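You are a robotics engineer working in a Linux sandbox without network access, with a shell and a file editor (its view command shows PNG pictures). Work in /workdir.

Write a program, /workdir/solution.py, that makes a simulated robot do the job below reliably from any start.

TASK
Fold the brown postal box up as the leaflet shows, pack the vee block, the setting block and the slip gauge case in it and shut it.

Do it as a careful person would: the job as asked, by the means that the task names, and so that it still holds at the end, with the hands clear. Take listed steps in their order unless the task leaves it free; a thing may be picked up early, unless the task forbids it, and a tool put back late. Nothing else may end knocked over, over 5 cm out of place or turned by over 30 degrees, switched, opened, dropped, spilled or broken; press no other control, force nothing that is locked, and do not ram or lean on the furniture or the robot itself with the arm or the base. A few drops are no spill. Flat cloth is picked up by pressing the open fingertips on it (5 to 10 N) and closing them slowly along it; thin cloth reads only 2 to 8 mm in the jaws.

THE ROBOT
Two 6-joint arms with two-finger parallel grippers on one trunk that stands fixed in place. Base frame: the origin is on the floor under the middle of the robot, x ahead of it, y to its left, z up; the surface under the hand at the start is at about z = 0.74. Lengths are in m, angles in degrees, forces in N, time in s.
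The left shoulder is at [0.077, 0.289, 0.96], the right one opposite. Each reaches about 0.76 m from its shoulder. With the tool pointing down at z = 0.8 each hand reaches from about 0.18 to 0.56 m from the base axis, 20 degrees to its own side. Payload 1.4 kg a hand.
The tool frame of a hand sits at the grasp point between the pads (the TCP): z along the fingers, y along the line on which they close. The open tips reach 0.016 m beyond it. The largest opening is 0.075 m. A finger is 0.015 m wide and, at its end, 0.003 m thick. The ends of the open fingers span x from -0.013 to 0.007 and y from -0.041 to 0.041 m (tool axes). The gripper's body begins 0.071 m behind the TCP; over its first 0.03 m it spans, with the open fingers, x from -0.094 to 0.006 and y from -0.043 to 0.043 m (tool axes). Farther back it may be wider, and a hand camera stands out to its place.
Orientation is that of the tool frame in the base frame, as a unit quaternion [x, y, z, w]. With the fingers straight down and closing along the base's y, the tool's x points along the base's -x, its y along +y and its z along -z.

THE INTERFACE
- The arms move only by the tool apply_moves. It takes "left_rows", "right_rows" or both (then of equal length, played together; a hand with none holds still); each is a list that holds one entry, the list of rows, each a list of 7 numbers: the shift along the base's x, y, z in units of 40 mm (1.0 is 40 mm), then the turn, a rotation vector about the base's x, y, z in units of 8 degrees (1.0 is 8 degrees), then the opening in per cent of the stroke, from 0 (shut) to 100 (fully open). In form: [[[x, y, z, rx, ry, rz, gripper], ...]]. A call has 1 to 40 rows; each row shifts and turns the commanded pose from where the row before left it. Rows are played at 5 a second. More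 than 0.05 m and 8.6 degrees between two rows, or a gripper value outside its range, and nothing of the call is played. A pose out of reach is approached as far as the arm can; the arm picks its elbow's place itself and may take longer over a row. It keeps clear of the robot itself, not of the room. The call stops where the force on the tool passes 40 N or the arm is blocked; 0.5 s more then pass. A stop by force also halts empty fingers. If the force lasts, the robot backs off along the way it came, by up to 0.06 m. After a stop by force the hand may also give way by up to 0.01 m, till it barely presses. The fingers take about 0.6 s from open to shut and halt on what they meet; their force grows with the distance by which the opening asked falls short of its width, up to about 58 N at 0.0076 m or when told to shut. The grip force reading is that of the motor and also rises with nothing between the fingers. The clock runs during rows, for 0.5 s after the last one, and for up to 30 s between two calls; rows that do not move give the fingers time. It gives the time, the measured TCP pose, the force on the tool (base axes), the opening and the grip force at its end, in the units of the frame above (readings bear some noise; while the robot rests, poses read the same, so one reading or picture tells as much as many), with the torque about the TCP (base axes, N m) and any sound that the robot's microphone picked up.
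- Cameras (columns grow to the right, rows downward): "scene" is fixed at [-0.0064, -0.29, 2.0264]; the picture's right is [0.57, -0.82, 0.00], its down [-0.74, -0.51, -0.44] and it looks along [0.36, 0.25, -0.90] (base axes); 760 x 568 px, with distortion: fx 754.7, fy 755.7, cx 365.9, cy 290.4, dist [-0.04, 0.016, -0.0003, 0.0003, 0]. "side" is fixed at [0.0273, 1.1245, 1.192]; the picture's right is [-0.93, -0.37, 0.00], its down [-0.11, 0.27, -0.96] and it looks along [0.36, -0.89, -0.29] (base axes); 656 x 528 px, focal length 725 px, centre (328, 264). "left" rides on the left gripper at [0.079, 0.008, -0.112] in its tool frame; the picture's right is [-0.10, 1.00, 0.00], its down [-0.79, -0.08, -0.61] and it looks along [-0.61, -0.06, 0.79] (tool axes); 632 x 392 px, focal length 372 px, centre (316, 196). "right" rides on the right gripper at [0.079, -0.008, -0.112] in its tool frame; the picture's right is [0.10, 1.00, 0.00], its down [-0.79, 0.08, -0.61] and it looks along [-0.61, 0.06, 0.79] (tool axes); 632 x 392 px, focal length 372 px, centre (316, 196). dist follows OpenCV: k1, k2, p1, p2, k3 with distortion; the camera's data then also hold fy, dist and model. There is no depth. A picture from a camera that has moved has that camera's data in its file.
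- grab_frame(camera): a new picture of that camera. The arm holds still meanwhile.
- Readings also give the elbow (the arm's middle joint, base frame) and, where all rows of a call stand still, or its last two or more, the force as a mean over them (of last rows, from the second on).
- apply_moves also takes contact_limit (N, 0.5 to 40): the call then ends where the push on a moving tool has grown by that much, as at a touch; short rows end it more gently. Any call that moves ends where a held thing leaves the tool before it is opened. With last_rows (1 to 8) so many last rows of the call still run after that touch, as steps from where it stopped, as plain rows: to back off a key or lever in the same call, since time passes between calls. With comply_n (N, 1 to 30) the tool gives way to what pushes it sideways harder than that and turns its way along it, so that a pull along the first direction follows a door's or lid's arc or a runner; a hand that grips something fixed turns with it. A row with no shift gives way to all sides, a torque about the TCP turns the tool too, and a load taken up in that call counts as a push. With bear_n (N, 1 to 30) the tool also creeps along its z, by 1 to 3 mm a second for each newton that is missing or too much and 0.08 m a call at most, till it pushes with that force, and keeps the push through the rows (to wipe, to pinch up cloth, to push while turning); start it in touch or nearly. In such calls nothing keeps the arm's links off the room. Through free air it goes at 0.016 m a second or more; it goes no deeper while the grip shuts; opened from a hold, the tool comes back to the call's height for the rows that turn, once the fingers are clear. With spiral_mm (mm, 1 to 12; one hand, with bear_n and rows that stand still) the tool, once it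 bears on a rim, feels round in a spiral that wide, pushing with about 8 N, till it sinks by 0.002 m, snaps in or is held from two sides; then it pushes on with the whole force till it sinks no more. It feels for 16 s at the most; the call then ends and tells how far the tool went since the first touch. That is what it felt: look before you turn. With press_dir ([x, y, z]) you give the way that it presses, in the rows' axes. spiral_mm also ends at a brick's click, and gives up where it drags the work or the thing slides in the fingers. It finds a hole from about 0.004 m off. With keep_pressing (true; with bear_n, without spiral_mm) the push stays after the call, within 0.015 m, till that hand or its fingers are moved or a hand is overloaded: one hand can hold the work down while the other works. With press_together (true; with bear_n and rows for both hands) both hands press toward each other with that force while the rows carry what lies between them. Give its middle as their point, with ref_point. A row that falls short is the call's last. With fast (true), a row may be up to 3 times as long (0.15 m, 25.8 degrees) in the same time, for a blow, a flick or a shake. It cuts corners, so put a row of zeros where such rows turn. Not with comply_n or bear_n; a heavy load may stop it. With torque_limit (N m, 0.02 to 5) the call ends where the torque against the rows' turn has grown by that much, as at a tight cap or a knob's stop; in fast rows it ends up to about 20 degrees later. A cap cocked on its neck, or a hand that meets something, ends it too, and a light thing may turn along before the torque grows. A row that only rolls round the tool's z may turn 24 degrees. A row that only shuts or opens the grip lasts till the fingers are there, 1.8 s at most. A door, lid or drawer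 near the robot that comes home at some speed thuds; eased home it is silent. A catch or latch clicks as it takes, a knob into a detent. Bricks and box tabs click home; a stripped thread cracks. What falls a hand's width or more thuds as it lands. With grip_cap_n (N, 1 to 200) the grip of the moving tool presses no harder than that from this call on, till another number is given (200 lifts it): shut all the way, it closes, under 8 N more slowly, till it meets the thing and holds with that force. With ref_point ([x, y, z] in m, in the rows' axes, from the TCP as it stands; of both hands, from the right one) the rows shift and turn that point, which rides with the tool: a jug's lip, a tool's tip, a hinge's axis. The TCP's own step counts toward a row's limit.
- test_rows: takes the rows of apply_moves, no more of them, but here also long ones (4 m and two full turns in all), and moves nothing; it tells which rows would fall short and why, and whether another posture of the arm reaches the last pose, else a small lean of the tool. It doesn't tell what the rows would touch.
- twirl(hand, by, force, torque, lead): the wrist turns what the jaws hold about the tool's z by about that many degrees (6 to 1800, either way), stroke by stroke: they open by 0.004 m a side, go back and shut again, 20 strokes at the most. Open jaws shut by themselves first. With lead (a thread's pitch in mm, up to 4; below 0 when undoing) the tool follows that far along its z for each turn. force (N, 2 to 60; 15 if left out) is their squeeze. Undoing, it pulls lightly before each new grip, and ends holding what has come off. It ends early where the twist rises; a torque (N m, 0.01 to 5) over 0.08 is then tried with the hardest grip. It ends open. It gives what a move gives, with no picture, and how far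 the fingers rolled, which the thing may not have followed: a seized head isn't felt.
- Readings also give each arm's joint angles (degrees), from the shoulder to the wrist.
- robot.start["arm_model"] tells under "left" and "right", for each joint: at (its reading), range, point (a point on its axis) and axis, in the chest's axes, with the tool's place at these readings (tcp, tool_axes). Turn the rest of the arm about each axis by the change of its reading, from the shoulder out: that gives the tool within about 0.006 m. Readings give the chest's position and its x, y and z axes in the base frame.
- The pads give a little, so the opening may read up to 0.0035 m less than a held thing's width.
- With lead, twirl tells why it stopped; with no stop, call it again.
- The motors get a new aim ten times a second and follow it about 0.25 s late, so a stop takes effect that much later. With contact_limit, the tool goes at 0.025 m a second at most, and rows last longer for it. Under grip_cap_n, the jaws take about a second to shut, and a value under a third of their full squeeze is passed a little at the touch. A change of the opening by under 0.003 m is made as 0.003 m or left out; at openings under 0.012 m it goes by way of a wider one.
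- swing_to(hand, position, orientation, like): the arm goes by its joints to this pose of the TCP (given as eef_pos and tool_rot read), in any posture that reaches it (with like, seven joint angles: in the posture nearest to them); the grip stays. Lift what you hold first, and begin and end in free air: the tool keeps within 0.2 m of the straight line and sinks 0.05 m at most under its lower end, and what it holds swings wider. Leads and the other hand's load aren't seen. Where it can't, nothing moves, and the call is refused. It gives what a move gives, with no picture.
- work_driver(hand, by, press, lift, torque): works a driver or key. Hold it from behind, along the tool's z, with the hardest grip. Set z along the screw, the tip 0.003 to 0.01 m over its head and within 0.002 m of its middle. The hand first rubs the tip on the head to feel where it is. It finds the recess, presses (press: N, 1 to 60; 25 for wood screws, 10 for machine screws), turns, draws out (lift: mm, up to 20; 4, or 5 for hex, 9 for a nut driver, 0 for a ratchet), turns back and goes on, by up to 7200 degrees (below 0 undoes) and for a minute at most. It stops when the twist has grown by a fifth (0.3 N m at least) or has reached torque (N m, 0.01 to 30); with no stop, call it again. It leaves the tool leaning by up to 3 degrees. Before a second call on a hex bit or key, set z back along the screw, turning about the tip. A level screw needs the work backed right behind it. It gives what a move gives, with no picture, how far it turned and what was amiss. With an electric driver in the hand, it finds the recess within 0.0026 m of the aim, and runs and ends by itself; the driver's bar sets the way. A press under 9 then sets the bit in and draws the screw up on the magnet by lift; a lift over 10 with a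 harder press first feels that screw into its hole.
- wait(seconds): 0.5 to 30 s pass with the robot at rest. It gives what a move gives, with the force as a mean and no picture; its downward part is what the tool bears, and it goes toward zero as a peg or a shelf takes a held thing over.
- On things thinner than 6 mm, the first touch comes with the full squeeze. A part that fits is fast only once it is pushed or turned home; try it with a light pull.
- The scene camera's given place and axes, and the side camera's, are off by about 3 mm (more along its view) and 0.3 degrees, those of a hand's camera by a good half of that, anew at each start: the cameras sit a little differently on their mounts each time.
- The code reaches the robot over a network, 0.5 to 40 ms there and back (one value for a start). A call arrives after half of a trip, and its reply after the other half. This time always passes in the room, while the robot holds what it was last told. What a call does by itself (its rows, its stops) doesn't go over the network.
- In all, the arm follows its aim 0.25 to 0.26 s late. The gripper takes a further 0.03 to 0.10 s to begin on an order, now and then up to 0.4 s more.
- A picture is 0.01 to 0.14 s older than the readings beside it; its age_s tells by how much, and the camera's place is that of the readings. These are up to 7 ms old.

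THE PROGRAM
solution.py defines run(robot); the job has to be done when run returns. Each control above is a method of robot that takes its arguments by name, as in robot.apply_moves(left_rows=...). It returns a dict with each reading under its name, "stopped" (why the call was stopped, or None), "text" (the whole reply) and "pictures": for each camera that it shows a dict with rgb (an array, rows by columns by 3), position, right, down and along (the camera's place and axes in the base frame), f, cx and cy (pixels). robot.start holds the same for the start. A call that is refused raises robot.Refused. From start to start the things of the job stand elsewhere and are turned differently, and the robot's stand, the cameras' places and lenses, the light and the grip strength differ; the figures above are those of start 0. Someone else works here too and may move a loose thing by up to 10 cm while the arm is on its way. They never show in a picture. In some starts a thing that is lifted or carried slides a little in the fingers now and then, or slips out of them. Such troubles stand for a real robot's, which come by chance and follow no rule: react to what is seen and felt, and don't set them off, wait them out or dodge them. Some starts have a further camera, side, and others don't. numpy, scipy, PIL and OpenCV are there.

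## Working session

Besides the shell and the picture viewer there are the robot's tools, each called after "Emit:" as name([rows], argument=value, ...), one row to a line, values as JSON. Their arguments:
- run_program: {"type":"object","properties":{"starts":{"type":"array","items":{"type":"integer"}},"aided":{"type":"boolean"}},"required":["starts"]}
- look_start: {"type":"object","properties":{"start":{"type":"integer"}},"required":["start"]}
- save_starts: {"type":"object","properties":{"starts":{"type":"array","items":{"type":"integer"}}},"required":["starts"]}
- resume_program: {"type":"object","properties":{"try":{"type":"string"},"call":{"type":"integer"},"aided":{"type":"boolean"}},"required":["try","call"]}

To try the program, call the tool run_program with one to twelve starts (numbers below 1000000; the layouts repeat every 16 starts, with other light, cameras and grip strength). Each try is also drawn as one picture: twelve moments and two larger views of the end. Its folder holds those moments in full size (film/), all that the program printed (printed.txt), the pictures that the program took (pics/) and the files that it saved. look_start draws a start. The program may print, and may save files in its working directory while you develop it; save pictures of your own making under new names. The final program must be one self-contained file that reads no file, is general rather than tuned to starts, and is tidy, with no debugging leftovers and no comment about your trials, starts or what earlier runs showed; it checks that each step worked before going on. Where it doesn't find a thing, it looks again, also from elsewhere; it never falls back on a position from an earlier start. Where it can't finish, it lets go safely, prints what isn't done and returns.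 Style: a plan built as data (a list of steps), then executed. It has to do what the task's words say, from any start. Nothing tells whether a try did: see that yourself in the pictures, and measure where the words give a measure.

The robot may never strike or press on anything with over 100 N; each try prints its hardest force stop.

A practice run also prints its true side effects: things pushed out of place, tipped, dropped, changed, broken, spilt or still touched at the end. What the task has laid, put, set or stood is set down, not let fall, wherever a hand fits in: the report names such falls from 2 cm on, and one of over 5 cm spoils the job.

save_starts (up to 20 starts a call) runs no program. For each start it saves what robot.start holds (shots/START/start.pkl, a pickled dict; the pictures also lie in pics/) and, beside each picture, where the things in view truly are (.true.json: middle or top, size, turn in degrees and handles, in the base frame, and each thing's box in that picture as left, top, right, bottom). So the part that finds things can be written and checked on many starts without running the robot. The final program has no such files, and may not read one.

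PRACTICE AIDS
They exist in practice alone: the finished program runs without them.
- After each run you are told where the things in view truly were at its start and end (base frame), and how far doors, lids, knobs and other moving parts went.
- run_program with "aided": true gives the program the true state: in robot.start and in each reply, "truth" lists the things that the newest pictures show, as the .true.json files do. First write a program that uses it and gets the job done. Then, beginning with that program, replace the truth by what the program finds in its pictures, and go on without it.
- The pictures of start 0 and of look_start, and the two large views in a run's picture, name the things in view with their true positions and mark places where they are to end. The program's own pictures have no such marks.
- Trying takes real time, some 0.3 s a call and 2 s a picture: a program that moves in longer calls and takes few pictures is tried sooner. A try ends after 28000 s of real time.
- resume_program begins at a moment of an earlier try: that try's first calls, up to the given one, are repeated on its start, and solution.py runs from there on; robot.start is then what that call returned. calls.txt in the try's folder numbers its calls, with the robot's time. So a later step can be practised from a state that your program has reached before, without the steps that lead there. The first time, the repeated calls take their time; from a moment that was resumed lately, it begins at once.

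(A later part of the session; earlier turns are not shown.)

```bash
cd /workdir && cat dev/job.py
```

```text
from moves import *

SPOT = np.array([0.40, 0.07])
NOWHERE = (np.inf, np.inf)
ELBOW_ROOM = 0.34
SIDE_YAWS = (-55, 125)
PACKING_YAW = -14
HANDY = (0.52, -0.12, 0.4)
SEARCH = [(0.55, -0.2), (0.6, 0.05), (0.4, -0.3), (0.7, -0.3), (0.4, 0.1), (0.45, 0.35)]


def cheapest(cost, places, count):
    """The indices of so many cheap places, not too near each other."""
    for _ in range(count):
        i = cost.argmin()
        yield i
        cost = cost + 4 * np.exp(-np.square(places - places[i]).sum(1) / 3)
        cost[i] = np.inf


class Packer(Body):
    """Keeps track of the box and the items, and brings them where the hands can work on them."""

    def __init__(self, robot):
        super().__init__(robot)
        self.leaflet, self.places, self.ready, self.attempts = None, {}, False, Counter()
        self.shapes, self.handled, self.doubted = {name: [item] for name, item in ITEMS.items()}, None, NOWHERE

    def item(self, name):
        """An item in the shape that it most likely shows: flat, or on edge after a fall."""
        return self.shapes[name][0]

    def pose(self):
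        return self.world.x[self.world.at['box']].copy()

    def loose(self):
        return [name for name in ITEMS if self.places[name][3] == 0]

    def packed(self, name):
        """Whether an item lies flat in its own place in the box, clear of where the wings and the flap go."""
        corners = put(relative(frame_at(*self.places[name]), self.world.box()), ITEMS[name].corners())[:, :2]
        return block_gaps(np.array(ITEMS[name].cell), 1000 * corners).max() == 0 and not self.item(name).on_edge()

    def gaze(self, hand, place, roll=0, distance=0.3):
        here = relative((np.eye(3), np.zeros(3)), self.world.box())
        options = gazes(np.r_[place, TABLE_Z], distance, roll)
        choice = self.choose([(cost, [key.within(here)]) for cost, (key,) in options], hands=[hand])
        if choice.room > 0:
            self.travel(hand, options[choice.index][1][0])
        return self.view(hand)

    def search(self, place):
        hand = 'left' if place[1] > 0.06 else 'right'
        self.park(other(hand))
        return self.gaze(hand, place, 30 * ((self.failures + 1) % 3 - 1))

    def survey(self):
        """Find the table, the leaflet, the blank and the items, and learn the arms' errors from views of the blank."""
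        views = [self.view('scene', self.robot.start)] if self.reply is self.robot.start else []
        for hand in sorted(HANDS, key=lambda hand: -abs(self.measured(hand).tip[1])):
            self.park(hand)
        views += [self.view(camera) for camera in ('scene', *HANDS)]
        for view in views[-2:]:
            self.world.fit_mount(view)
        self.map_room(views)
        places = iter(SEARCH)
        while (pose := find_blank(views, self.world.table)) is None:
            if (place := next(places, None)) is None:
                raise Trouble('the blank is not in sight')
            views.insert(0, self.search(place))
        self.world.reset(self.world.at['box'], pose, [0.008, 0.008, rad(3)])
        self.world.fit(views[-3:-2])
        self.park_both()
        for hand in HANDS:
            for roll in (-50, 50, 0):
                views.append(self.gaze(hand, self.pose()[:2], roll))
                self.world.fit(views[-1:])
            self.park(hand)
        self.map_room(views)
        self.inspect(self.state(), self.state())
        self.locate(*ITEMS)
        self.ready = True

    def map_room(self, views):
        for view in views:
            self.world.aim(view)
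        self.world.table = find_table(views)
        self.bounds = outline([*self.world.table, *[foot + ELBOW_ROOM * Rz(a)[:2, 0] for foot in self.feet() for a in range(0, 360, 30)]])
        self.leaflet = find_leaflet(views, self.world.table)
        self.avoid(self.places)

    def avoid(self, names):
        """Keep the arms off the leaflet and these items."""
        self.blocks = {name: (*frame_at(*self.places[name]), self.item(name).bounds()) for name in names}
        if self.leaflet:
            self.blocks['leaflet'] = self.leaflet

    def hide_leaflet(self, view):
        if self.leaflet:
            corners = block_corners(*self.leaflet)
            view.hide(np.linspace(corners[:, None], corners, 17).reshape(-1, 3))

    def spot_items(self, view):
        """Note where the view shows items, on the table or in the box, and tell which it shows."""
        def allowed(place):
            if self.leaflet:
                R, t, bounds = self.leaflet
                if block_gaps(bounds, (np.linspace([*place, TABLE_Z], [*place, 1], 12) - t) @ R).min() < 0.025:
                    return False
            return inside(self.world.table, place) > 0 or level(place)

        def level(place):
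            return CARD * (inside(HULLS[0], relative(frame_at(*place, 0), self.world.box())[1][:2]) > 0)
        self.hide_leaflet(view)
        found = find_items(view, self.shapes, allowed, level, self.places)
        for name, (place, item) in found.items():
            self.places[name] = place
            self.shapes[name].sort(key=lambda shape: shape != item)
        return set(found)

    def locate(self, *names):
        self.park_both()
        seen = self.spot_items(self.view('scene'))
        for place in [self.places[name][:2] for name in names if name in self.places and name not in seen] + SEARCH:
            if seen >= set(names):
                break
            seen |= self.spot_items(self.search(place))
        self.avoid(self.places)
        self.park_both()
        if not seen >= set(names):
            raise Trouble(f'the {(set(names) - seen).pop()} is not in sight')

    def park_both(self):
        for hand in HANDS:
            self.park(hand)

    def box_view(self, camera):
        view = self.view(camera)
        for name, place in self.places.items():
            view.hide(put(frame_at(*place), 1.2 * self.item(name).corners()))
        self.hide_leaflet(view)
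        return view

    def measure(self, before, after, lost):
        self.park_both()
        views = [self.box_view(camera) for camera in CAMERAS]
        state = measure_box(views, self.world.table, before, after, lost)
        self.world.doubt(state, 0.003, np.where(state != before, 5, 1)[3:])
        if self.world.fit(views, 0.08 + lost * min(0.04 * (self.failures + 1), 0.16)):
            return True
        self.world.doubt(np.r_[(state if lost else after)[:3], before[3:]], 0.003, 5)
        return False

    def level(self):
        """Press the empty tray down, in case it has come to rest on its lid. Tells whether that was done."""
        ways = levels(self.world.angles())
        if 20 < self.world.angles()['back'] < 70 and len(self.loose()) == len(ITEMS):
            choice = self.choose(ways)
            if choice.room > 0:
                self.travel(choice.hand, ways[choice.index][1][0].within(self.world.box()))
                self.perform(choice.hand, ways[choice.index][1])
                return True
        return False

    def inspect(self, before, after):
        """Measure the box after work that was to take it from one state to another."""
        for lost in (False, True):
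            if self.measure(before, after, lost) or (self.level() and self.measure(before, after, lost)):
                return
        raise Trouble('the box does not look as it should')

    def sight_box(self, hand):
        """Look from close by, and check that the box is still where it was."""
        self.world.doubt(self.state(), 0.002, 2)
        if not self.world.fit([self.box_view(hand)], 0.12 + 0.05 * self.failures):
            raise Trouble('the box has been moved')

    def sight_item(self, hand, name):
        """Look from close by, and check that an item still lies as it did. A doubted place that was found again stands."""
        was, shape = self.places[name], self.item(name)
        confirmed, self.doubted = math.dist(was[:2], self.doubted) < 0.01, tuple(was[:2])
        seen = name in self.spot_items(self.view(hand))
        if self.item(name) != shape:
            if confirmed:
                self.shapes[name].remove(shape)
            raise Trouble(f'the {name} lies on another face')
        now = self.places[name]
        now[2] -= shape.period() * round((now[2] - was[2]) / shape.period())
        if not seen or math.dist(now[:2], was[:2]) > (0.035 if self.failures else 0.02) or abs(now[2] - was[2]) > rad(12):
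            if not confirmed:
                raise Trouble(f'the {name} has been moved')
            self.places[name] = was
        self.doubted = NOWHERE

    def gripped(self, hand):
        least, most = self.item(self.handled).span()
        if not least < self.arms[hand].opening < most:
            raise Trouble(f'the {self.handled} is not in the fingers')
        self.laden = self.laden or self.wanted(hand)

    def set_down(self, hand):
        self.gripped(hand)
        self.laden, self.shapes[self.handled] = None, [ITEMS[self.handled]]

    def work(self, ways, choice, item=None, outcome=None):
        """Hold the box if the choice asks for it, look, and do the thing; `ways` gives the options for the state as known."""
        if choice.room <= 0:
            raise Trouble('the hands have no room')
        hand, idle = choice.hand, other(choice.hand)
        if choice.hold:
            self.travel(idle, choice.hold[0].within(self.world.box()))
            self.perform(idle, choice.hold[1:])
        self.travel(hand, ways()[choice.index][1][0].within(self.world.box()))
        if item:
            self.sight_item(hand, item)
        else:
            self.sight_box(hand)
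        self.handled = item
        self.perform(hand, ways()[choice.index][1])
        self.handled = None
        if outcome is not None:
            self.world.x[:len(outcome)] = outcome
        self.park(hand)
        self.perform(idle, choice.hold[-2::-1])
        self.park(idle)

    def let_go(self):
        """Put back what is held, and take both hands clear. An item that was being handled may have tipped."""
        if name := self.handled:
            self.shapes[name], self.handled = [ITEMS[name], ITEMS[name].tipped()], None
        for hand in [hand for hand in (self.mover, other(self.mover)) if self.arms[hand].key is not LOOKOUTS[hand]]:
            if self.laden and self.arms[hand].opening > 0.012:
                here, taken = self.measured(hand), self.laden
                with suppress(Trouble):
                    self.follow(hand, [taken._replace(tip=np.r_[key.tip[:2], taken.tip[2] + 0.055], R=key.R) for key in (here, taken)])
                with suppress(Trouble):
                    q = self.joints(hand, [self.measured(hand).but(shift=-depth * UP) for depth in range(0, 70, 4)])[0]
                    self.play(hand, [(angles, 0) for angles in q], contact_limit=8)
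            self.laden = None
            with suppress(Trouble):
                here = self.measured(hand).but(min(1000 * self.arms[hand].opening + 14, 75), pause=3)
                self.follow(hand, [here, here.but(back=30, shift=25 * UP)])
            with suppress(Trouble):
                self.park(hand)
        self.park_both()

    def state(self, pose=None, **creases):
        angles = {**self.world.angles(), **creases}
        return np.r_[self.pose() if pose is None else pose, rad([angles[name] for name in CREASES])]

    def strain(self, poses):
        """How badly places suit the box: by overhang, and by nearness to the chest, the items and the leaflet."""
        def at(points):
            turned = (points[:, 0] + 1j * points[:, 1]) * np.exp(1j * poses[:, 2:])
            return np.stack([turned.real + poses[:, :1], turned.imag + poses[:, 1:2], points[:, 2] + 0 * turned.real], -1)
        corners = at(np.vstack(slabs((0, 0, 0), self.world.angles())))
        base, ears = (inside(self.world.table, at(SLABS[0] * scale)[..., :2]).min(1) for scale in (1, [1.3, 1.7, 1]))
        cost = 30 * ramp(base, 0.015, -0.07) + 6 * ramp(ears, 0.025, -0.06) + 20 * ramp(block_gaps(CHEST, corners).min(1), 0.005, 0)
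        placed = fold(self.world.angles())
        edges = at(np.array([put(placed[NAMES[i]], point) for i, point in zip(EDGE_PANEL[::4], EDGE_POINT[::4])]) + TABLE_Z * UP)
        for name in self.loose():
            cost += 3 * ramp(np.linalg.norm(edges[..., :2] - self.places[name][:2], axis=-1).min(1), 0.085, 0.06)
        if self.leaflet:
            R, t, bounds = self.leaflet
            gap = block_gaps(bounds, (edges - t) @ R).min(1)
            cost += 3 * ramp(gap, 0.06, 0.025) + 30 * ramp(gap, 0.025, 0)
        return cost

    def station(self, yaws, judge, heeded=ITEMS):
        """Bring the box where `judge` finds the hands room, turned near one of these yaws. Returns the choice there."""
        for moves in range(5):
            now, angles = self.pose(), self.world.angles()
            handles = [name for name in ('side-', 'side+') if angles[name] > 40] or [
                name for name in CREASES if 'ear' in name and angles[name] > 45]
            turn = min((rad(yaw) - wrap(now[2] - rad(45)) - rad(45) for yaw in yaws), key=abs) if handles else 0
            far = abs(turn) > rad(95)
            goal = now[2] + (turn / 2 if far else turn)
            poses = np.vstack([now, list(product(SPOT[0] + np.arange(-4, 9, 2) / 100, SPOT[1] + np.arange(-14, 13, 2) / 100,
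                                                 goal + rad(np.arange(-32, 33, 8) if handles else [0])))])
            scale = np.array([0.02, 0.04, rad(7)])
            cost = np.abs((poses - [*SPOT, goal]) / scale).sum(1) + np.maximum(self.strain(poses), self.strain((poses + now) / 2))
            cost[0] += 99 if far else -3 - 3 * moves
            tried = []
            for i in cheapest(cost, poses / scale, 10):
                self.avoid(heeded if i == 0 else ())
                choice = judge(frame_at(*poses[i]))
                worth = choice.merit + (0 if i else 3 + 5 * moves)
                tried.append((worth - cost[i] / 2, i, choice))
                if far or worth >= 100:
                    break
            _, i, choice = max(tried)
            self.avoid(self.places)
            if i == 0:
                return choice
            self.move_box(poses[i], handles)
        raise Trouble('the box finds no place to be worked on')

    def move_box(self, goal, handles):
        """Slide the box to a goal, or as far towards it as a hand can."""
        def by_grip(goal):
            return slides(self.world.angles(), handles, self.pose(), goal)

        def by_touch(goal):
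            return draws(1000 * relative(frame_at(*goal), self.world.box())[1])
        now = self.pose()
        self.clear(np.linspace(now, goal, 12))
        self.avoid(self.loose())
        load = {name: relative(frame_at(*place), self.world.box()) for name, place in self.places.items() if place[3]}
        grips, touches = [(by_grip, goal), (by_grip, (now + goal) / 2)], [(by_touch, np.r_[goal[:2], now[2]])]
        for how, goal in grips * bool(handles) + touches * (not load):
            choice = self.choose(how(goal))
            if choice.room > 0:
                break
        before, after = self.state(), self.state(goal)
        self.work(partial(how, goal), choice, outcome=after)
        for name, (R, t) in load.items():
            self.places[name] = np.r_[put(self.world.box(), t)[:2], goal[2] + unspin(R)[2], CARD]
        self.avoid(self.places)
        self.inspect(before, after)

    def distances(self, sweep, points, names=NAMES):
        """How far points on the table are from the box at any of these places."""
        placed = fold({**self.world.angles(), **ajar(0)})
        points = np.insert(points, 2, TABLE_Z, -1)
        return np.min([panel_gaps(placed, (points - t) @ R, names) for R, t in (frame_at(*pose) for pose in sweep)], axis=0)

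    def clear(self, sweep):
        """Set aside the items that the box would come near."""
        later = [(*SPOT, yaw) for yaw in rad(np.arange(-60, 31, 15))]

        def gap(name, poses):
            return self.distances(poses, block_corners(*self.blocks[name])[:, :2]).min()
        for moved in range(8):
            self.locate(*self.loose())
            near = [name for name in self.loose() if gap(name, sweep[2:]) < min(0.03 - 0.003 * moved, gap(name, sweep[:1]))]
            if not near:
                return
            try:
                self.set_aside(min(near, key=lambda name: self.places[name][1]), sweep, later, 9)
            except Trouble:
                self.let_go()
        raise Trouble('the items stay in the way')

    def burdens(self, name, points, sweep, later, need):
        """How badly places suit an item, and at what height it has to be carried to each."""
        start = self.places[name][:2]
        others = np.array([place[:2] for key, place in self.places.items() if key != name])
        between = np.linspace(start + 0 * points, points, 9)[1:]
        passing = np.linalg.norm(between[..., None, :] - others, axis=-1).min(-1)
        crossing, by_lid = (self.distances([self.pose()], between, names).min(0) for names in (NAMES, ['back', 'lid']))
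        way, edge = np.linalg.norm(points - start, axis=1), inside(self.world.table, points)
        left, right = cdist(self.feet(), points)
        reach = right - 0.3 * np.maximum(right - left, 0)
        cost = (need * ramp(reach, 0.49, 0.78) + 99 * ramp(reach, 0.66, 0.8) + 6 * ramp(edge, 0.075, 0.04) + 99 * (edge < 0.045)
                + 45 * ramp(self.distances(sweep, points), 0.09, 0) + 12 * ramp(self.distances(later, points), 0.1, 0)
                + 30 * ramp(passing[-1], 0.1, 0.04) + 4 * ramp(passing.min(0), 0.08, 0.05) + 10 * ramp(crossing, 0.03, 0)
                + 99 * ramp(by_lid, 0.045, 0.02) * (self.world.angles()['back'] > 7) + way / 0.08 + 2 * self.failures * ramp(way, 0.06, 0))
        if self.leaflet:
            R, t, bounds = self.leaflet
            above = np.concatenate([np.insert(between, 2, TABLE_Z + height, -1) for height in (0, 0.12)])
            cost += 40 * ramp(block_gaps(bounds, (above - t) @ R).min(0), 0.1, 0.02)
        return cost, np.select([crossing < 0.03, passing.min(0) < 0.078], [48, 33], 8)

    def shifts(self, name, *wishes):
        """Better places for an item, the best first, each with the ways to carry it there, or else to push it."""
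        def local(pose):
            return relative(frame_at(*pose), self.world.box())

        def by_grip(goal, rise):
            return hands_over(self.item(name), local(self.places[name]), local(goal), rise, (0, -18, 18))

        def by_push(turn, stroke, foot):
            return nudges(self.item(name), local(self.places[name]), turn, stroke, deg(bearing(place[:2] - foot) - place[2]))
        place, grid = self.places[name], GROUND[::4, 60::4].reshape(-1, 3)[:, :2]
        feet = sorted(self.feet(), key=partial(math.dist, place[:2] - [0, 0.1]))
        for foot in feet:
            points = grid[np.abs(np.linalg.norm(grid - foot, axis=1) - 0.47) < 0.18]
            cost, rise = self.burdens(name, points, *wishes)
            for i, towards in product(cheapest(cost, points / 0.03, 8), (self.feet()[1], foot)):
                if cost[i] < 99:
                    yield points[i], partial(by_grip, (*points[i], bearing(points[i] - towards)), rise[i])
        turns, strokes = np.array([(0, 0), *product(range(0, 360, 15), (35, 70, 110))]).T
        points = place[:2] + np.c_[np.cos(place[2] + rad(turns)), np.sin(place[2] + rad(turns))] * strokes[:, None] / 1000
        cost, rise = self.burdens(name, points, *wishes)
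        gain = (cost[0] - cost) * (rise < 40) * (1 - 0.5 * np.abs(np.sin(rad(2 * turns))))
        for i, foot in product(np.argsort(-gain)[:np.sum(gain > 0)], feet):
            if cdist([points[i], place[:2] - 0.035 * unit(points[i] - place[:2])], [foot]).max() < 0.75:
                yield points[i], partial(by_push, turns[i], strokes[i], foot)

    def set_aside(self, name, sweep, later, need):
        """Lay an item flat, clear of the box's sweeps and of the other items, and within easy reach as far as there is need."""
        self.avoid(set(self.places) - {name})
        for goal, ways in self.shifts(name, sweep, later, need):
            choice = self.choose(ways(), touch=())
            if choice.room >= 2:
                self.work(ways, choice, name)
                self.places[name][:2] = goal
                return self.inspect(self.state(), self.state())
        raise Trouble(f'the {name} is out of reach')


class Survey(NamedTuple):
    what: str
    leaves: dict = {}
    relies: tuple = ()
    tries: int = 3
    vital: bool = True

    def done(self, packer):
        return packer.ready

    def do(self, packer):
        packer.survey()


class Fold(NamedTuple):
    """Work on creases: how, with the box turned how, held where, the angles that it leaves, and those that it must."""
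    what: str
    ways: Callable
    yaws: tuple
    pin: Callable
    leaves: dict
    needs: Callable
    lying: dict = {}
    relies: tuple = ()
    tries: int = 8
    vital: bool = True

    def done(self, packer):
        return self.needs(packer.world.angles())

    def do(self, packer):
        def ways():
            return self.ways(packer.world.angles())
        holds = self.pin and self.pin()
        choice = packer.station(self.yaws, lambda frame: packer.choose(ways(), holds, frame=frame, angles=self.lying))
        before, after = packer.state(), packer.state(**self.leaves)
        packer.work(ways, choice, outcome=after)
        packer.inspect(before, after)


class Lock(Fold):
    def done(self, packer):
        return packer.attempts[self.what] >= (1 if packer.heard.count('click') >= 2 else 4) and super().done(packer)


class Fetch(NamedTuple):
    what: str
    name: str
    leaves: dict = {}
    relies: tuple = ()
    tries: int = 8
    vital: bool = False

    def done(self, packer):
        return math.dist(packer.places[self.name][:2], packer.feet()[1]) < 0.685

    def do(self, packer):
        packer.locate(self.name)
        packer.set_aside(self.name, [packer.pose()], [(*SPOT, rad(PACKING_YAW))], 45)
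        packer.locate(self.name)


class Pack(NamedTuple):
    what: str
    name: str
    leaves: dict = {}
    relies: tuple = ()
    tries: int = 14
    vital: bool = True

    def done(self, packer):
        return packer.packed(self.name)

    def do(self, packer):
        def ways():
            return packs(ITEMS[self.name], relative(frame_at(*packer.places[self.name]), packer.world.box()))

        def judge(frame):
            return min(packer.choose(options, frame=frame, angles=ajar(0), touch=touch) for options, touch in (
                (shuts(packer.world.angles()), NAMES), (packs(ITEMS['slip gauge case'], relative(frame_at(*HANDY), frame)), ())))
        if len(packer.loose()) == len(ITEMS) and not packer.failures:
            packer.station([PACKING_YAW], judge, ())
        packer.locate(self.name)
        for heeded in (ITEMS, packer.loose()):
            packer.avoid(set(heeded) - {self.name})
            choice = packer.choose(ways(), touch=() if self.name in packer.loose() else NAMES)
            if choice.room >= 3 and not packer.item(self.name).on_edge():
                break
        else:
            return packer.set_aside(self.name, [packer.pose()], [packer.pose()], 45)
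        packer.work(ways, choice, self.name)
        packer.places[self.name] = np.r_[put(packer.world.box(), ITEMS[self.name].slot())[:2], packer.pose()[2], CARD]
        packer.inspect(packer.state(), packer.state())
        packer.locate(self.name)


def lift_step(ear, **how):
    side, (u, v) = PANELS[ear][0], np.sign(HINGES[ear][0][:2])
    pin = partial(pins, u * np.r_[30, 60, 100], -v * np.r_[20, 55, 95], (97 * u, -50 * v), 20)
    return Fold(f'lift the {ear}', partial(lifts, ear), SIDE_YAWS, pin, {ear: 66}, lambda a: a[ear] > 45 or a[side] > 35, **how)


def side_steps(ear, spare):
    """Raise a side by an ear. If that won't rise, the spare ear is lifted as a handle by which to turn the blank."""
    side, (u, v) = PANELS[ear][0], np.sign(HINGES[ear][0][:2])
    ears = [name for name in CREASES if PANELS[name][0] == side]
    lift = lift_step(ear, relies=[lift_step(spare, tries=4, vital=False)], tries=12)
    haul = Fold(f'haul the {side} up', partial(hauls, ear), SIDE_YAWS, partial(pins, (0, -40 * u), (-50, 0, 50), (-40 * u, 60 * v), 22),
                {ear: -7, side: 53}, lambda a: a[side] > 35 and a[ear] < 15, relies=[lift], vital=False)
    return [
        lift, haul,
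        Fold(f'fold the {side} over', partial(rakes, side, 38, 44, 145), SIDE_YAWS, None, {side: 72}, lambda a: a[side] > 62, relies=[haul]),
        Fold(f'crease the {side}', partial(rakes, side, 38, 58, 175), SIDE_YAWS, None,
             {side: 89, **dict.fromkeys(ears, -25)}, lambda a: a[side] > 84, relies=[haul])]


def ear_step(ear, yaw):
    u, v = np.sign(HINGES[ear][0][:2])
    pin = partial(pins, -u * np.r_[0, 25, 50], -v * np.r_[35, 10, -15], (0, 0), 12)
    return Fold(f'turn the {ear} in', partial(crimps, ear), (yaw,), pin, {ear: 87}, lambda a: a[ear] > 79)


PIN_BACK = partial(pins, (-20, 0, 20), (15, 30, 45), (0, 25), 16)
PIN_FRONT = partial(pins, (-30, 0, 30), (-35, -10), (0, -10), 14)
EARS = [ear_step('back ear-', -24), ear_step('back ear+', -24), ear_step('front ear-', 24), ear_step('front ear+', 24)]
SQUARE = [Fold(f'square the {side} up', partial(squares, side), (15,), None, {side: 88}, lambda a, side=side: a[side] > 85,
               tries=4, vital=False) for side in ('side-', 'side+')]
FRONT = [
    Fold('bend the front up', partial(rocks, 'front', 50), (15,), None, {'front': 15}, lambda a: a['front'] > 7),
    Fold('raise the front', raises, (15,), PIN_BACK, wall(47, 3, 0), lambda a: a['front'] > 30),
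    *SQUARE,
    Fold('bend its top over', bends, (15,), PIN_BACK, wall(50, 54, 24), lambda a: a['top'] + a['inner'] > 60,
         wall(90, 90, 90), SQUARE),
    Fold('roll the inner wall over', tucks, (15,), partial(pins, (-20, 0, 20), (40, 60, 88), (0, 25), 16), TRAY,
         lambda a: a['front'] > 80, TRAY, EARS)]
LID = [
    *[Fold(f'turn the {wing} in', partial(rolls, wing), (20,), PIN_FRONT, {wing: 68}, lambda a, wing=wing: a[wing] > 45, ajar(0))
      for wing in ('wing-', 'wing+')],
    Fold('turn the flap in', partial(rolls, 'flap'), (15,), None, {'flap': 63, 'back': 33, 'lid': 1}, lambda a: a['flap'] > 52, ajar(0)),
    *[Fold(f'crease the {wing}', partial(rakes, wing, 30, 43, 175), (15,), None, {wing: 94}, lambda a, wing=wing: a[wing] > 86, ajar(0))
      for wing in ('wing-', 'wing+')]]
PLAN = [
    Survey('find the blank and the items'),
    *side_steps('back ear-', 'front ear+'),
    *side_steps('front ear+', 'back ear-'),
    *EARS,
    *FRONT,
    Lock('press its tabs home', presses, (15,), None, TRAY, lambda a: a['front'] > 80, relies=FRONT),
    *[Fetch(f'bring the {name} within reach', name) for name in ITEMS],
    Fold('bend the back up', partial(rocks, 'back', 60), (15,), None, {'back': 20}, lambda a: a['back'] > 7),
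    Fold('raise the back and the lid', hoists, (18,), PIN_FRONT, {'back': 42, 'lid': 4}, lambda a: a['back'] + a['lid'] > 30),
    *LID,
    *[Pack(f'pack the {name}', name) for name in ITEMS],
    Fold('shut the lid', shuts, (PACKING_YAW,), None, {'back': 87, 'lid': 96, 'flap': 84},
         lambda a: a['back'] > 78 and a['back'] + a['lid'] > 171, ajar(0), LID),
]


def attempt(packer, step):
    troubles = Trouble, packer.robot.Refused
    packer.failures = packer.attempts[step.what]
    packer.attempts[step.what] += 1
    before = {name: packer.world.angles()[name] for name in step.leaves}
    try:
        step.do(packer)
    except troubles as trouble:
        print(f'{step.what}: {trouble}')
        with suppress(*troubles):
            packer.let_go()
            if packer.ready:
                packer.inspect(packer.state(**before), packer.state(**step.leaves))


def execute(packer, plan):
    """Do each step until it is seen to be done; before a new try, mend what it relies on. Returns the steps that are left."""
    for i, step in enumerate(plan):
        while not step.done(packer) and packer.attempts[step.what] < step.tries:
            if packer.attempts[step.what]:
                execute(packer, step.relies)
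            attempt(packer, step)
        if step.vital and not step.done(packer):
            return plan[i:]
    return []


def run(robot):
    for step in execute(Packer(robot), PLAN):
        print('not done:', step.what)
```

```bash
cd /workdir && sed -n 1,175p dev/moves.py; cat dev/mock.py dev/fuzz.py
```

```text
from motion import *


def hand_axes(fingers, camera_side):
    z = unit(fingers)
    x = unit(np.array(camera_side, float) - z * (z @ camera_side))
    return np.c_[x, cross_matrix(z) @ x, z]


def pose(tip, R, opening, finger=0, **how):
    """A key from lengths in mm; with `finger` (+1 or -1 along the tool's y) the place is that finger's tip."""
    return Key((np.array(tip, float) - R[:, 1] * finger * opening / 2) / 1000, R, opening / 1000, **how)


def on_panel(name, angles, out, along=0.0, above=0.0):
    """A point (mm) given from the middle of a panel's crease, and the panel's axes: out, along, above."""
    middle, way = HINGES[name]
    R, t = panel_frame(name, angles)
    axes = R @ np.c_[cross_matrix(UP) @ way, way, UP]
    return (R @ middle + t) * 1000 + axes @ [out, along, above], axes


def pinch(name, angles, out, along, slant, camera, opening, above=0.0, roll=0.0, **how):
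    """The fingers on both faces of a panel, pointing at its crease but for the slant."""
    tip, axes = on_panel(name, angles, out, along, above)
    c, s = math.cos(rad(slant)), math.sin(rad(slant))
    R = about(axes[:, 1], roll) @ hand_axes(axes @ [-c, s, 0], axes @ [s, c, 0] * camera)
    return pose(tip, R, opening, **how)


def variants(way, **choices):
    return [way(**dict(zip(choices, values))) for values in product(*choices.values())]


def pins(us, vs, best, force):
    """Press the blank onto the table with the shut fingers, near the line along which it will be pushed."""
    def way(spot, lean, yaw):
        down = pose((*spot, 3), spin(rad([*lean, 0])) @ Rz(yaw) @ DOWN, 0, push=-force * UP)
        return 0.2 * np.hypot(*lean) + 0.08 * math.dist(spot, best), [down.but(shift=50 * UP), down.but(shift=4 * UP), down]
    return variants(way, spot=product(us, vs), lean=product((-22, 0, 22), repeat=2), yaw=range(0, 360, 45))


def flicks(name, length, places, leans, tilt_cost, now, stages):
    """Push on a panel's edge, towards its crease, and carry it up by friction through stages of
    (angles, distance from the crease, force inwards, force down)."""
    out, along = on_panel(name, {}, 0)[1].T[:2]
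    force, height = stages[0][2], on_panel(name, now, length)[0][2]
    under = min(height - 3, 10) if height > 8 else 1.5
    stages = [stage for stage in stages[:-3] if on_panel(name, stage[0], length)[0][2] > height + 5] + stages[-3:]

    def way(place, tilt, camera, lean):
        R = about(out, tilt) @ about(np.cross(UP, out), lean) @ hand_axes(-UP, camera * along)

        def at(angles, s, inward, down=-1.0, above=-under, **how):
            return pose(on_panel(name, angles, s, place, above)[0], R, 60, np.sign(R[:, 1] @ out), push=-inward * out - down * UP, **how)
        if height > 8:
            meet = [at(now, length, 0, 0, pace=0.6), at(now, length, 0.6 * force, 0.25 * force, pace=0.6)]
            near = meet[0].but(shift=12 * out)
        else:
            near, *meet = (at({}, length + 8, 0, 2, pace=0.5), at({}, length, force, 3, pace=0.6, pause=2), at({}, length, 3, 9, pause=2),
                           at({}, length, force, 3, note='feel'), at({}, length, force, 0))
        clear = at(*stages[-3][:2], 0, 0, -22)
        return tilt_cost * abs(tilt) + 0.3 * abs(lean - leans[0]) + 0.05 * abs(place), [
            near.but(shift=45 * UP), near.but(shift=8 * UP, note='settle'), near, *meet,
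            *[at(*stage, pace=0.6) for stage in stages[:-1]], at(*stages[-1], above=-1.5, pause=4), clear, clear.but(shift=35 * UP)]
    return variants(way, place=places, tilt=(-20, -12, -6, 0, 6, 12, 20), camera=(-1, 1), lean=leans)


def lifts(ear, angles):
    length, place = 49 if 'front' in ear else 47.2, -4 * np.sign(HINGES[ear][0][0] * HINGES[ear][1][0])
    return flicks(ear, length, [place], (4.5, 2, 8), 1.0, angles, [({ear: a}, length - inset, *push) for a, inset, *push in (
        (13, 0, 6.5), (26, 0, 5.5, 1), (42, 1, 4, 2.5), (60, 5, 2.4, 1.5), (80, 11, 1.7, 0), (112, 13, 1.4, 0))])


def wall(front, top, inner):
    return {'front': front, 'top': top, 'inner': inner}


def raises(angles):
    return flicks('inner', 35.6, (-12, 0, 12), (16, 10), 0.4, angles, [(wall(front, bend, bend), *push) for front, bend, *push in (
        (18, 6, 35.6, 5), (35, 10, 35.6, 4.5), (52, 10, 33, 3.5), (72, 10, 28, 3.5), (90, 10, 22, 3.5))])


def ajar(angle):
    """The back and the lid when the lid has come up that far from flat."""
    back = min(0.58 * angle, 90)
    return {'back': back, 'lid': angle - back}


def hoists(angles):
    return flicks('flap', 30.2, (-40, 0, 40), (20, 12), 0.4, angles, [({'back': back, 'lid': lid}, *push) for back, lid, *push in (
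        (16, 10, 30, 2), (26, 24, 26, 2), (36, 34, 20, 1.5), (50, 42, 15, 1.3), (70, 48, 12, 1.3))])


def hauls(ear, angles):
    """Stand a side up by its lifted ear, and turn the ear back so that it won't prop the side."""
    side = PANELS[ear][0]
    outward = np.sign(HINGES[ear][0][0] * HINGES[ear][1][0])
    first, (hinge, axis) = angles[side], HINGES[side]

    def way(start, end, camera, bend):
        def at(a, e, slant, torque=0.0, g=0, above=0, **how):
            key = pinch(ear, {ear: e, side: a}, 24, 5 * outward, -slant * outward, camera, g, above, **how)
            swing = np.cross(axis, key.tip - hinge)
            return key._replace(tip=key.tip + 0.008 * key.R[:, 2], push=torque * swing / (swing @ swing))
        off = np.clip(angles[ear] - bend, -30, 30)
        wide, last = at(first, bend, start, 0, 36 + 0.8 * abs(off), 0.4 * off).but(back=3), at(65, -5, end, 0, 36, pause=1)
        return 0.08 * abs(start - 30) + 0.08 * abs(end - 60) + 0.1 * abs(bend - 65), [
            wide.but(back=45), wide, at(first, bend, start, 0, 24, pace=0.4), at(first, bend, start, pause=2, note='pinched'),
            at(30 + 0.65 * first, bend - 5, (2 * start + end) / 3, 0.16), at(60 + 0.3 * first, bend - 20, (start + 2 * end) / 3, 0.16),
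            at(88, 10, end, 0.12), at(105, -50, end, 0.12, pause=3), at(65, -5, end), last, last.but(back=45)]
    return variants(way, start=range(-10, 40 if first < 20 else 100, 20), end=(60, 75, 90, 105), camera=(-1, 1),
                    bend=(60, 75) if first < 20 else [angles[ear]])


def lifted(angles, by):
    """The creases when the lid has been pushed up by so many degrees."""
    back = min(angles['back'] + 0.58 * by, 90)
    return {**angles, 'back': back, 'lid': angles['back'] + angles['lid'] + by - back}


def lid_grasps(upper):
    """Slants and camera sides that keep the fingers' broad side off the lid."""
    if not upper:
        return list(product((-30, -15, 0, 15, 30), (-1, 1)))
    return [(-upper * slant, upper) for slant in (30, 45, 60, 75, 90)] + [(-upper * slant, -upper) for slant in (25, 40, 55)]


def rolls(name, angles):
    """Pinch a wing or the flap of the raised lid and roll it in."""
    now, upper = angles['back'] + angles['lid'], np.sign(HINGES[name][1][1])

    def way(along, grasp, early, lifts, top):
        def at(by, a, g=0, **how):
            return pinch(name, {**lifted(angles, by), name: a}, 17, along, *grasp, g, squeeze=45, **how)
        (first, last), start, rest = lifts, angles[name] + early, 0.5 * top
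        grip = at(first, start, pause=2, note='pinched')

        def behind(by, gap, opening, **how):
            tip, axes = on_panel(name, lifted(angles, by), 17, along, -gap - early / 5)
            return pose(tip, grip.R, opening, -np.sign(grip.R[:, 1] @ axes[:, 2]), **how)
        wide, free = behind(0, 15, 60), at(max(last, 20 - now) if last < 0 else 0.6 * last, rest, 30, pause=1)._replace(R=at(last, rest).R)
        return 0.1 * early + 0.2 * (140 - top) + 0.05 * abs(first - 15), [
            wide.but(back=45), wide, behind(first, 2, 40), behind(first, 2, 16, pace=0.3), grip,
            *[at(*both) for both in np.linspace((first, start), (last, top), 5)[1:-1]],
            at(last, top, pause=4), at(last, (top + rest) / 2), at(last, rest), at(last, rest, 20), free, free.but(back=45)]
    if name == 'flap':
        return variants(way, along=(-30, 0, 30), grasp=lid_grasps(upper), early=(20, 35),
                        lifts=[(6, -34), (6, -17)], top=np.r_[131, 139] - 0.15 * now)
    return variants(way, along=[38 * upper], grasp=lid_grasps(upper), early=(15, 30, 45),
                    lifts=[(by, by) for by in (8, 20, 35)], top=(120, 140))


def presses(angles):
    """Press on the top of the front wall with the shut fingers."""
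    def way(place, across, along, yaw):
        on = pose((place, -66.5, 43), Ry(along) @ Rx(across) @ Rz(yaw) @ DOWN, 0)
        return 0.5 * abs(across) + 0.2 * abs(along) + 0.05 * abs(place), [
            on.but(shift=45 * UP), on.but(shift=6 * UP, note='settle'), on, on.but(push=-7 * UP, pause=1, note='borne'),
            on.but(push=-27 * UP, pause=3), on, on.but(shift=45 * UP)]
    return variants(way, place=(-30, 0, 30), across=(-12, 0, 12), along=(-15, 0, 15), yaw=(90, 270))


def levels(angles):
    """Press the tray back down when the box has come to rest on its lid."""
    def way(lean, yaw):
        keys = [pose(1000 * put(bend('back', -share * angles['back']), on_blank((0, 25))) + 4 * UP, Rx(-lean) @ Rz(yaw) @ DOWN, 0, pace=0.4)
                for share in (1.3, 0.8, 0.4, 0.1)]
        return 0.2 * abs(lean - 30), [keys[0].but(back=50), *keys, keys[-1].but(back=70)]
    return variants(way, lean=(20, 30, 40), yaw=range(0, 360, 45))


def crimps(ear, angles):
    """Sweep an ear round with one finger while the other keeps outside the side, then squeeze the two flat together."""
    hinge, axes = on_panel(ear, {PANELS[ear][0]: 90}, 0)
"""kinematic dry run: python3 dev/mock.py START..."""
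import sys,os; os.environ['OPENBLAS_NUM_THREADS']='1'; sys.path[:0]=['/workdir','/workdir/dev']
from util import start,truth
from core import *
import vision,motion,job,xp
cv2.setNumThreads(1)
motion.LAG=motion.LAG*1e-3
vision.World.fit=lambda *a:1
vision.World.fit_mount=lambda *a:None
for n in ('pinched','gripped','set_down','trim','feel','borne'): setattr(job.Packer,n,lambda s,h:None)
def survey(s):
    v=s.view('scene',s.robot.start); s.map_room([v]); s.world.reset(slice(0,3),xp.tthing(s.truth),[.001]*3)
    for hand in sorted(HANDS, key=lambda hand: -abs(s.measured(hand).tip[1])): s.park(hand)
    s.view=lambda *a:v; s.locate(*job.ITEMS); s.ready=True
xp.X.survey=survey
class Mock:
    class Refused(Exception): pass
    def __init__(s,n):
        s.start=start(n); s.T=list(truth(n).values()); s.start['truth']=s.T; s.state=dict(s.start); s.t=0;s.calls=0
        for k,nm in enumerate(job.ITEMS):
            if nm not in truth(n): s.T.append(dict(name=nm,centre=[.42,-.27,.75],yaw=10))
        s.ch={h:Chain(s.start['arm_model'][h],np.array(s.start['chest position'])) for h in HANDS}
        s.pose={h:s.ch[h].forward(s.ch[h].q0)[:2] for h in HANDS}
    def rep(s):
        s.calls+=1
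        for h in HANDS:
            q,_=s.ch[h].inverse(*s.pose[h]); j=np.zeros(7); j[s.ch[h].used]=deg(q)
            s.state[h+'_joint angles']=list(j); s.state[h+'_eef_pos']=list(s.pose[h][0])
        s.state['t']=s.t; s.state['text']='heard: click, click'
        return dict(s.state)
    def apply_moves(s,left_rows=None,right_rows=None,**k):
        for h,rows in (('left',left_rows),('right',right_rows)):
            for r in (rows[0] if rows else []):
                p,R=s.pose[h]; s.pose[h]=(p+np.array(r[:3])*.04,spin(rad(np.array(r[3:6])*8))@R); s.state[h+'_gripper_width']=r[6]*.00075
        s.t+=.5+.2*len((left_rows or right_rows)[0])
        return s.rep()
    def swing_to(s,**k): raise s.Refused()
    def wait(s,seconds): s.t+=seconds; return s.rep()
    def grab_frame(s,camera): return dict(pictures=s.start['pictures'],truth=s.T)
def one(n):
    d=f'/tmp/mock/{n}'; os.makedirs(d,exist_ok=True); os.chdir(d); open('log.txt','w')
    try: xp.go(Mock(n))
    except Exception:
        import traceback; xp.log(traceback.format_exc()[-900:])
    return open('log.txt').read()
if __name__=='__main__':
    from multiprocessing import get_context
    N=list(map(int,sys.argv[1:]))
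    with get_context('fork').Pool(2) as p: R=p.map(one,N,1)
    for n,r in zip(N,R):
        if len(N)==1: print(r)
        else: print(n,'moves',r.count('move_box'),'aside',r.count('by_grip'),r.count('by_push'),'tight',[l.split('room')[1][:25] for l in r.split('\n') if re.search(r'room (-\w+|[0-2]) ',l)][:3],'|',[l for l in r.split('\n') if ': ' in l][:2],r.strip().split('\n')[-1])
"""kinematic fuzz of the packing: python3 dev/fuzz.py SEED COUNT"""
from mock import *
import time
def fuzz(a):
    n,seed=a; rng=np.random.default_rng([n,seed]); d=f'/tmp/mock/f{n}_{seed}'; os.makedirs(d,exist_ok=True); os.chdir(d); open('log.txt','w')
    try:
        b=xp.go(Mock(n),last=0)
        A={'side-':90,'side+':90,'front ear-':90,'front ear+':90,'back ear-':88,'back ear+':88,'front':90,'top':90,'inner':90,'back':22,'lid':22,'flap':65,'wing-':93,'wing+':93}
        P=np.array([[x,y,rad(18)] for x in np.arange(.38,.49,.02) for y in np.arange(-.02,.17,.02)]); b.world.x[:17]=b.state(P[0],**A)
        pl=b.places; b.places={k:np.r_[2,2,0,0] for k in pl}; pose=P[(b.strain(P)+np.abs((P[:,:2]-job.SPOT)/[.02,.04]).sum(1)).argmin()]; b.world.x[:3]=pose; b.places=pl
        done=[]
        for k in job.ITEMS:
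            t=b.T[k]; c=np.array(t['centre'][:2])
            for j in range(500):
                p=c+rng.uniform(-1,1,2)*(.04+j*.0004)
                if b.distances([pose],p[None])[0]>.06 and inside(b.world.table,p)>.04 and all(math.dist(p,q)>.075 for q in done) and min(math.dist(p,f) for f in b.feet())<.73: break
            done.append(p); t['centre']=[*p,.75]; t['yaw']=rng.uniform(-90,90); b.places[k]=np.r_[xp.tthing(b.truth,k),0]
        xp.log('ITEMS',[xp.ints(p*1000) for p in done]); t0=time.time()
        left=job.execute(b,job.PLAN[25:28]); xp.log('LEFT',[s.what for s in left[:1]],round(time.time()-t0))
    except Exception:
        import traceback; xp.log(traceback.format_exc()[-900:])
    r=open('log.txt').read()
    print(n,seed,'box',r.count('move_box'),'carry',r.count('shifts.by_grip'),'push',r.count('by_push'),'leftpack',r.count('Pack.do.ways left'),[l for l in r.split('\n') if ': ' in l][:1],r.strip().split('\n')[-1],flush=True)
if __name__=='__main__':
    from multiprocessing import get_context
    from model import inside
    with get_context('fork').Pool(2) as p: p.map(fuzz,[(n,int(sys.argv[1])) for n in (map(int,sys.argv[2:]) if sys.argv[2:] else range(16))],1)
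```

```bash
cd /workdir && cat dev/xp.py; nproc; free -g
```

```text
"""development harness: logging subclass of Packer; AIDED uses the truth for the box"""
from job import *
import job, pickle, time
np.set_printoptions(precision=1,suppress=True,linewidth=200)
TN={'left side':'side-','right side':'side+','left back ear':'back ear-','right back ear':'back ear+','left front ear':'front ear-','right front ear':'front ear+','back wall':'back','front wall':'front','lid':'lid','lid flap':'flap','wall top':'top','inner wall':'inner','left lid wing':'wing-','right lid wing':'wing+'}
SH={'side-':'s-','side+':'s+','front ear-':'fe-','front ear+':'fe+','back ear-':'be-','back ear+':'be+','front':'fr','top':'tp','inner':'in','back':'bk','lid':'lid','flap':'fl','wing-':'w-','wing+':'w+'}
FINE=[]; FILM=[]
def tangles(T): return {TN[t['name'][17:]]:t['now'] for t in T if t['name'][17:] in TN}
def tthing(T,n='brown postal box'):
    b=[t for t in T if t['name']==n]
    return np.array([*b[0]['centre'][:2],rad(b[0]['yaw']+90*(n=='vee block'))]) if b else None
def ints(a): return '('+','.join('%.0f'%x for x in a).replace('-0,','0,')+')'
def overlay(W,v):
    W.aim(v); pts,px,n,sw,free=W.edges(v); im=(255*(v.rgb[...,::-1]/255.)**.7).astype(np.uint8)
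    for (x,y),f in zip(px,free): cv2.circle(im,(int(round(x)),int(round(y))),1,(255,0,0) if f else (0,0,255),-1)
    return im
def push(arm):
    p,R,points,axes=arm.chain.forward(arm.q)
    return np.linalg.lstsq(np.cross(axes,p+TIP*R[:,2]-points)/STIFFNESS[:,None],arm.goal-arm.q,rcond=None)[0]
def _restore(c,d):
    c.__dict__.update(d)
    if 'ahead' not in d: c.old=True; c.ahead=c.inverse(c.foot+[.32,0,.8],DOWN)[0]
Chain.__setstate__=_restore
def world(chains,x,P,table):
    """a World from saved x, P, also of the old model"""
    W=World(chains); W.table=table; T=np.eye(len(x))
    for h in HANDS:
        if getattr(chains[h],'old',0): f=W.at[h+' foot'].start; T[f:f+3,W.at[h+' joints']]=chains[h].jacobian(chains[h].ahead)[:3]
    W.x,W.P=T@x,T@P@T.T; return W
def log(*a):
    with open('log.txt','a') as f: print(*a,file=f)
job.print=lambda *a:log(*[re.sub(r' \(the readings are.*|the force on the tool passed its ','',str(x)) for x in a])
class X(Packer):
    n=0; mock=False; aided=False; detail=(); step=''; index=0
    def __init__(s,robot):
        super().__init__(robot); s.T={}; s.shown={}; s.t0=time.time(); s.batch=[]; s.peak=0
    def note(s,reply):
        for t in reply.get('truth') or []: s.T[t['name']]=t
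    @property
    def truth(s): return list(s.T.values())
    def take(s,reply):
        super().take(reply); s.note(reply); s.peak=max([s.peak]+[np.linalg.norm(reply[h+'_ft_force']) for h in HANDS])
        for l in reply.get('text','').split('\n'):
            if l.strip() and not s.mock and not ('passed its limit' in l) and not l.startswith(('left joints','right joints','stops so','head pan','left_','right_','t:','chest','truth')): log('  TEXT',l[:200])
    def view(s,c,reply=None):
        reply=reply or s.robot.grab_frame(camera=c); s.note(reply); v=super().view(c,reply); s.n+=1; v.n=s.n
        if not s.mock:
            p=dict(reply['pictures'][c]); p['rgb']=cv2.imencode('.png',p['rgb'])[1]
            pickle.dump(dict(name=c,pic=p,q=v.q,cast=v.cast,clear=np.packbits(v.clear>0),truth=s.truth,x=s.world.x.copy(),P=s.world.P.copy(),step=s.step,t=s.reply['t']),open(f'v{s.n:03d}.pk','wb'))
        return v
    def true_state(s):
        x=s.state(**tangles(s.truth)); b=tthing(s.truth)
        if b is not None: b[2]=x[2]+wrap(b[2]-x[2]); x[:3]=b
        return x
    def diff(s,a,b,least=1.5):
        Rb=Rz(deg(b[2])); d=a-b
        return 'box%s'%ints([*(Rb.T@[*d[:2],0])[:2]*1000,deg(d[2])]),[k for k in SH if abs(deg(d[3+CREASES.index(k)]))>least]
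    def st(s,tag,*hs):
        Rb,tb=s.world.box(); A=tangles(s.truth); ch=[k for k in SH if k in A and abs(A[k]-s.shown.get(k,0))>1.5]; s.shown.update({k:A[k] for k in ch})
        log(tag,*[f"{h[0]} d{ints(Rb.T@(s.measured(h).tip-s.wanted(h).tip)*1000)} F{ints(Rb.T@push(s.arms[h]))} g{s.arms[h].opening*1000:.0f}/{s.reply[h+'_finger_force']:.0f} a{ints(deg(Rb.T@unspin(s.measured(h).R@s.wanted(h).R.T)))}"+(" R"+ints(Rb.T@s.reply[h+"_ft_force"]) if np.linalg.norm(s.reply[h+"_ft_force"])>18 else "") for h in hs],s.diff(s.true_state(),s.state())[0],' '.join(f'{SH[k]}={A[k]:.0f}' for k in ch if k not in FINE),*[f'{A[k]:.1f}' for k in FINE],*([ints(10*on_panel('inner',A,38.6)[0][1:])] if 'inner' in FINE else []))
    def play(s,hand,way,**o):
        f0=np.array(s.reply[hand+'_ft_force']); Rb,tb=s.world.box(); loc=lambda k:ints(Rb.T@(k.tip-tb)*1000); a=loc(s.measured(hand))
        try: super().play(hand,way,**o)
        except Trouble as e:
            m=re.search(r'row (\d+)',str(e)); r=min(int(m[1]),len(way))-1 if m else 0
            log('    STOP',hand[0],'rows',len(way),'fast'*('fast' in o),a,'->',loc(s.measured(hand)),'cmd',loc(s.key_at(hand,way[r][0])),'F0',ints(Rb.T@f0),'F',ints(Rb.T@s.reply[hand+'_ft_force']),'q',ints(deg(s.arms[hand].q)),'g%.0f'%(1000*s.arms[hand].opening)); raise
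    def follow(s,hand,keys):
        if not any(d in s.step for d in s.detail): return super().follow(hand,keys)
        for k in keys: super().follow(hand,[k]); FILM and s.view(other(hand)); s.st('   '+ints(relative((k.R,k.tip),s.world.box())[1]*1000),hand)
    def work(s,ways,choice,item=None,outcome=None):
        k=ways()[choice.index][1][1] if choice.index is not None else None
        log('  %s %s%s room %.0f merit %.0f #%s'%(getattr(ways,'func',ways).__qualname__.replace('.<locals>','').replace('Packer.',''),choice.hand,'' if not item else ' '+item,choice.room,choice.merit,choice.index),ints([*s.pose()[:2]*1000,deg(s.pose()[2])]))
        super().work(ways,choice,item,outcome)
        if item and not s.mock and 'by_' in str(ways): s.view('scene'); log('    ',ints(ways.args[:2]) if 'push' in str(ways) else '',ints(s.places[item][:3]*[1000,1000,57.3]),'->',ints(tthing(s.truth,item)*[1000,1000,57.3]) if s.T else '')
        if s.mock and item and 'push' in str(ways):
            t=s.T[item]; t['centre']=list(np.array(t['centre'])+Rz(deg(s.places[item][2])+ways.args[0]+np.random.normal(0,10))[:,0]*ways.args[1]/1000*np.random.uniform(.6,1.1)); t['yaw']+=np.random.normal(0,20); log('    ',ints(ways.args[:2]),ints(np.array(t['centre'])*1000))
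        elif s.mock and item and 'touch' in str(ways):
            t=s.T[item]; c=np.array(t['centre']); c[:2]+=(ways.args[0]-c[:2])*np.random.uniform(.5,1); t['centre']=list(c); t['yaw']+=np.random.normal(0,15); log('    ',ints(c*1000))
        elif s.mock and item:
            K=ways()[choice.index][1]; F=s.world.box(); a,b=K[1].within(F),K[-1].within(F); t=s.T[item]; dy=deg(unspin(b.R@a.R.T)[2])
            t['centre']=list(b.tip+Rz(dy)@(np.array(t['centre'])-a.tip)); t['yaw']=deg(bearing(b.R[:,1]))+90*(item!='vee block'); log('    ',ints(a.tip[:2]*1000),'->',ints(b.tip[:2]*1000))
    def sight_box(s,hand): s.sight(hand)
    def sight_item(s,hand,item): s.sight(hand,item)
    def sight(s,hand,item=None):
        a=relative((np.eye(3),s.measured(hand).tip),s.world.box())[1]; was=s.places.get(item)
        if not s.mock: super().sight_item(hand,item) if item else super().sight_box(hand)
        d=(relative((np.eye(3),s.measured(hand).tip),s.world.box())[1]-a)*1000 if not item else (s.places[item]-was)[:3]*[1000,1000,57]
        if abs(d).max()>2.5: log('    sight v%d corr'%s.n,ints(d))
    def inspect(s,before,after):
        n=s.n; x,P=s.world.x.copy(),s.world.P.copy()
        if s.mock: s.world.reset(slice(0,17),after,[.001,.001]+[.01]*15); return
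        try: super().inspect(before,after)
        finally: pickle.dump(dict(views=list(range(n+1,s.n+1)),before=before,after=after,x=x,P=P,table=s.world.table,leaflet=s.leaflet,chains=s.world.chains,true=s.true_state(),est=s.state(),step=s.step,places=s.places),open(f'i{n+1:03d}.pk','wb'))
        t=s.true_state(); e=s.state(); bx,ch=s.diff(np.r_[e[:3],t[3:]],np.r_[after[:3],getattr(s,'was',before)[3:]],3); s.was=t; eb,ec=s.diff(e,t,5); g=lambda x,k:deg(x[3+CREASES.index(k)])
        ec=[k for k in ec if before[3+CREASES.index(k)]!=after[3+CREASES.index(k)] or (abs(g(e,k)-g(t,k))>14 and k not in ('top','inner'))]
        log('    => i%d'%(n+1),bx,*[f'{SH[k]}={g(t,k):.0f}' for k in ch],'peak %.0f'%s.peak,*(['| err',*[f'{SH[k]}{g(e,k)-g(t,k):+.0f}' for k in ec]] if ec else [])); s.peak=0
    def spot_items(s,view):
        if not s.mock:
            r=super().spot_items(view)
            for n in r:
                if s.places[n][3] and n in s.step: R,t=relative(frame_at(*s.places[n]),s.world.box()); log('    lies at',ints([*t[:2]*1000,deg(unspin(R)[2])]),'v%d'%s.n)
            return r
        s.places.update({n:np.r_[tthing(s.truth,n),CARD*(math.dist(tthing(s.truth,n)[:2],s.pose()[:2])<.07)] for n in ITEMS}); return set(ITEMS)
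    def save(s):
        pickle.dump({k:v for k,v in s.__dict__.items() if k not in ('robot','reply','view')},open('state_%02d.pk'%s.index,'wb'))
_attempt=job.attempt
def attempt(b,step):
    W=[s.what for s in PLAN]; i=W.index(step.what) if step.what in W else b.index; b.step,b.index=step.what,i
    log('%d %s  t=%.1f call=%d real=%.0f'%(i,step.what,b.reply['t'],b.robot.count,time.time()-b.t0))
    if not b.attempts[step.what] and step.what in W: b.calls=b.robot.count; b.save()
    _attempt(b,step)
job.attempt=attempt
class Counted:
    def __init__(s,r): s.r=r; s.count=0; s.start=r.start; s.Refused=r.Refused
    def __getattr__(s,k):
        def f(**a): s.count+=1; return getattr(s.r,k)(**a)
        return f
def go(robot,aided=False,resume=None,last=99,detail=(),plan=None,tries=None):
    plan=[s._replace(tries=tries or s.tries) for s in plan or PLAN]
    if isinstance(resume,list): resume=min(resume,key=lambda r:abs(float(re.search(r'(?m)^%d .* t=(\S+)'%r[1],open('/workdir/runs/%s/log.txt'%r[0]).read())[1])-robot.start['t']))
    if resume:
        S=pickle.load(open('/workdir/shots/15/start.pkl','rb'))
        for k in ('arm_model','chest position'): robot.start.setdefault(k,S[k])
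        waited='left_joint angles' not in robot.start
        if waited: robot.start.update(robot.wait(seconds=.5))
    b=X(Counted(robot))
    if resume:
        b.__dict__.update(pickle.load(open('/workdir/runs/%s/state_%02d.pk'%resume,'rb'))); b.__dict__.pop('packed',0); b.world=world(b.world.chains,b.world.x,b.world.P,getattr(b.world,'table',getattr(b,'table',0))); b.t0=time.time(); [setattr(c,'old',0) for c in b.world.chains.values()]; [setattr(a,'unsure',True) for a in b.arms.values()]; b.robot.count=b.calls+waited; b.index=[s.what for s in PLAN].index(b.step); b.step=''
    b.aided,b.detail,b.mock=aided,detail,type(robot).__name__=='Mock'
    left=execute(b,plan[b.index:last+1])
    log('LEFT',[s.what for s in left[:1]],'t=%.0f real=%.0f'%(b.reply['t'],time.time()-b.t0)); print('left:',[s.what for s in left[:1]])
    return b
2
               total        used        free      shared  buff/cache   available
Mem:               3           0           3           0           0           3
Swap:              0           0           0
```

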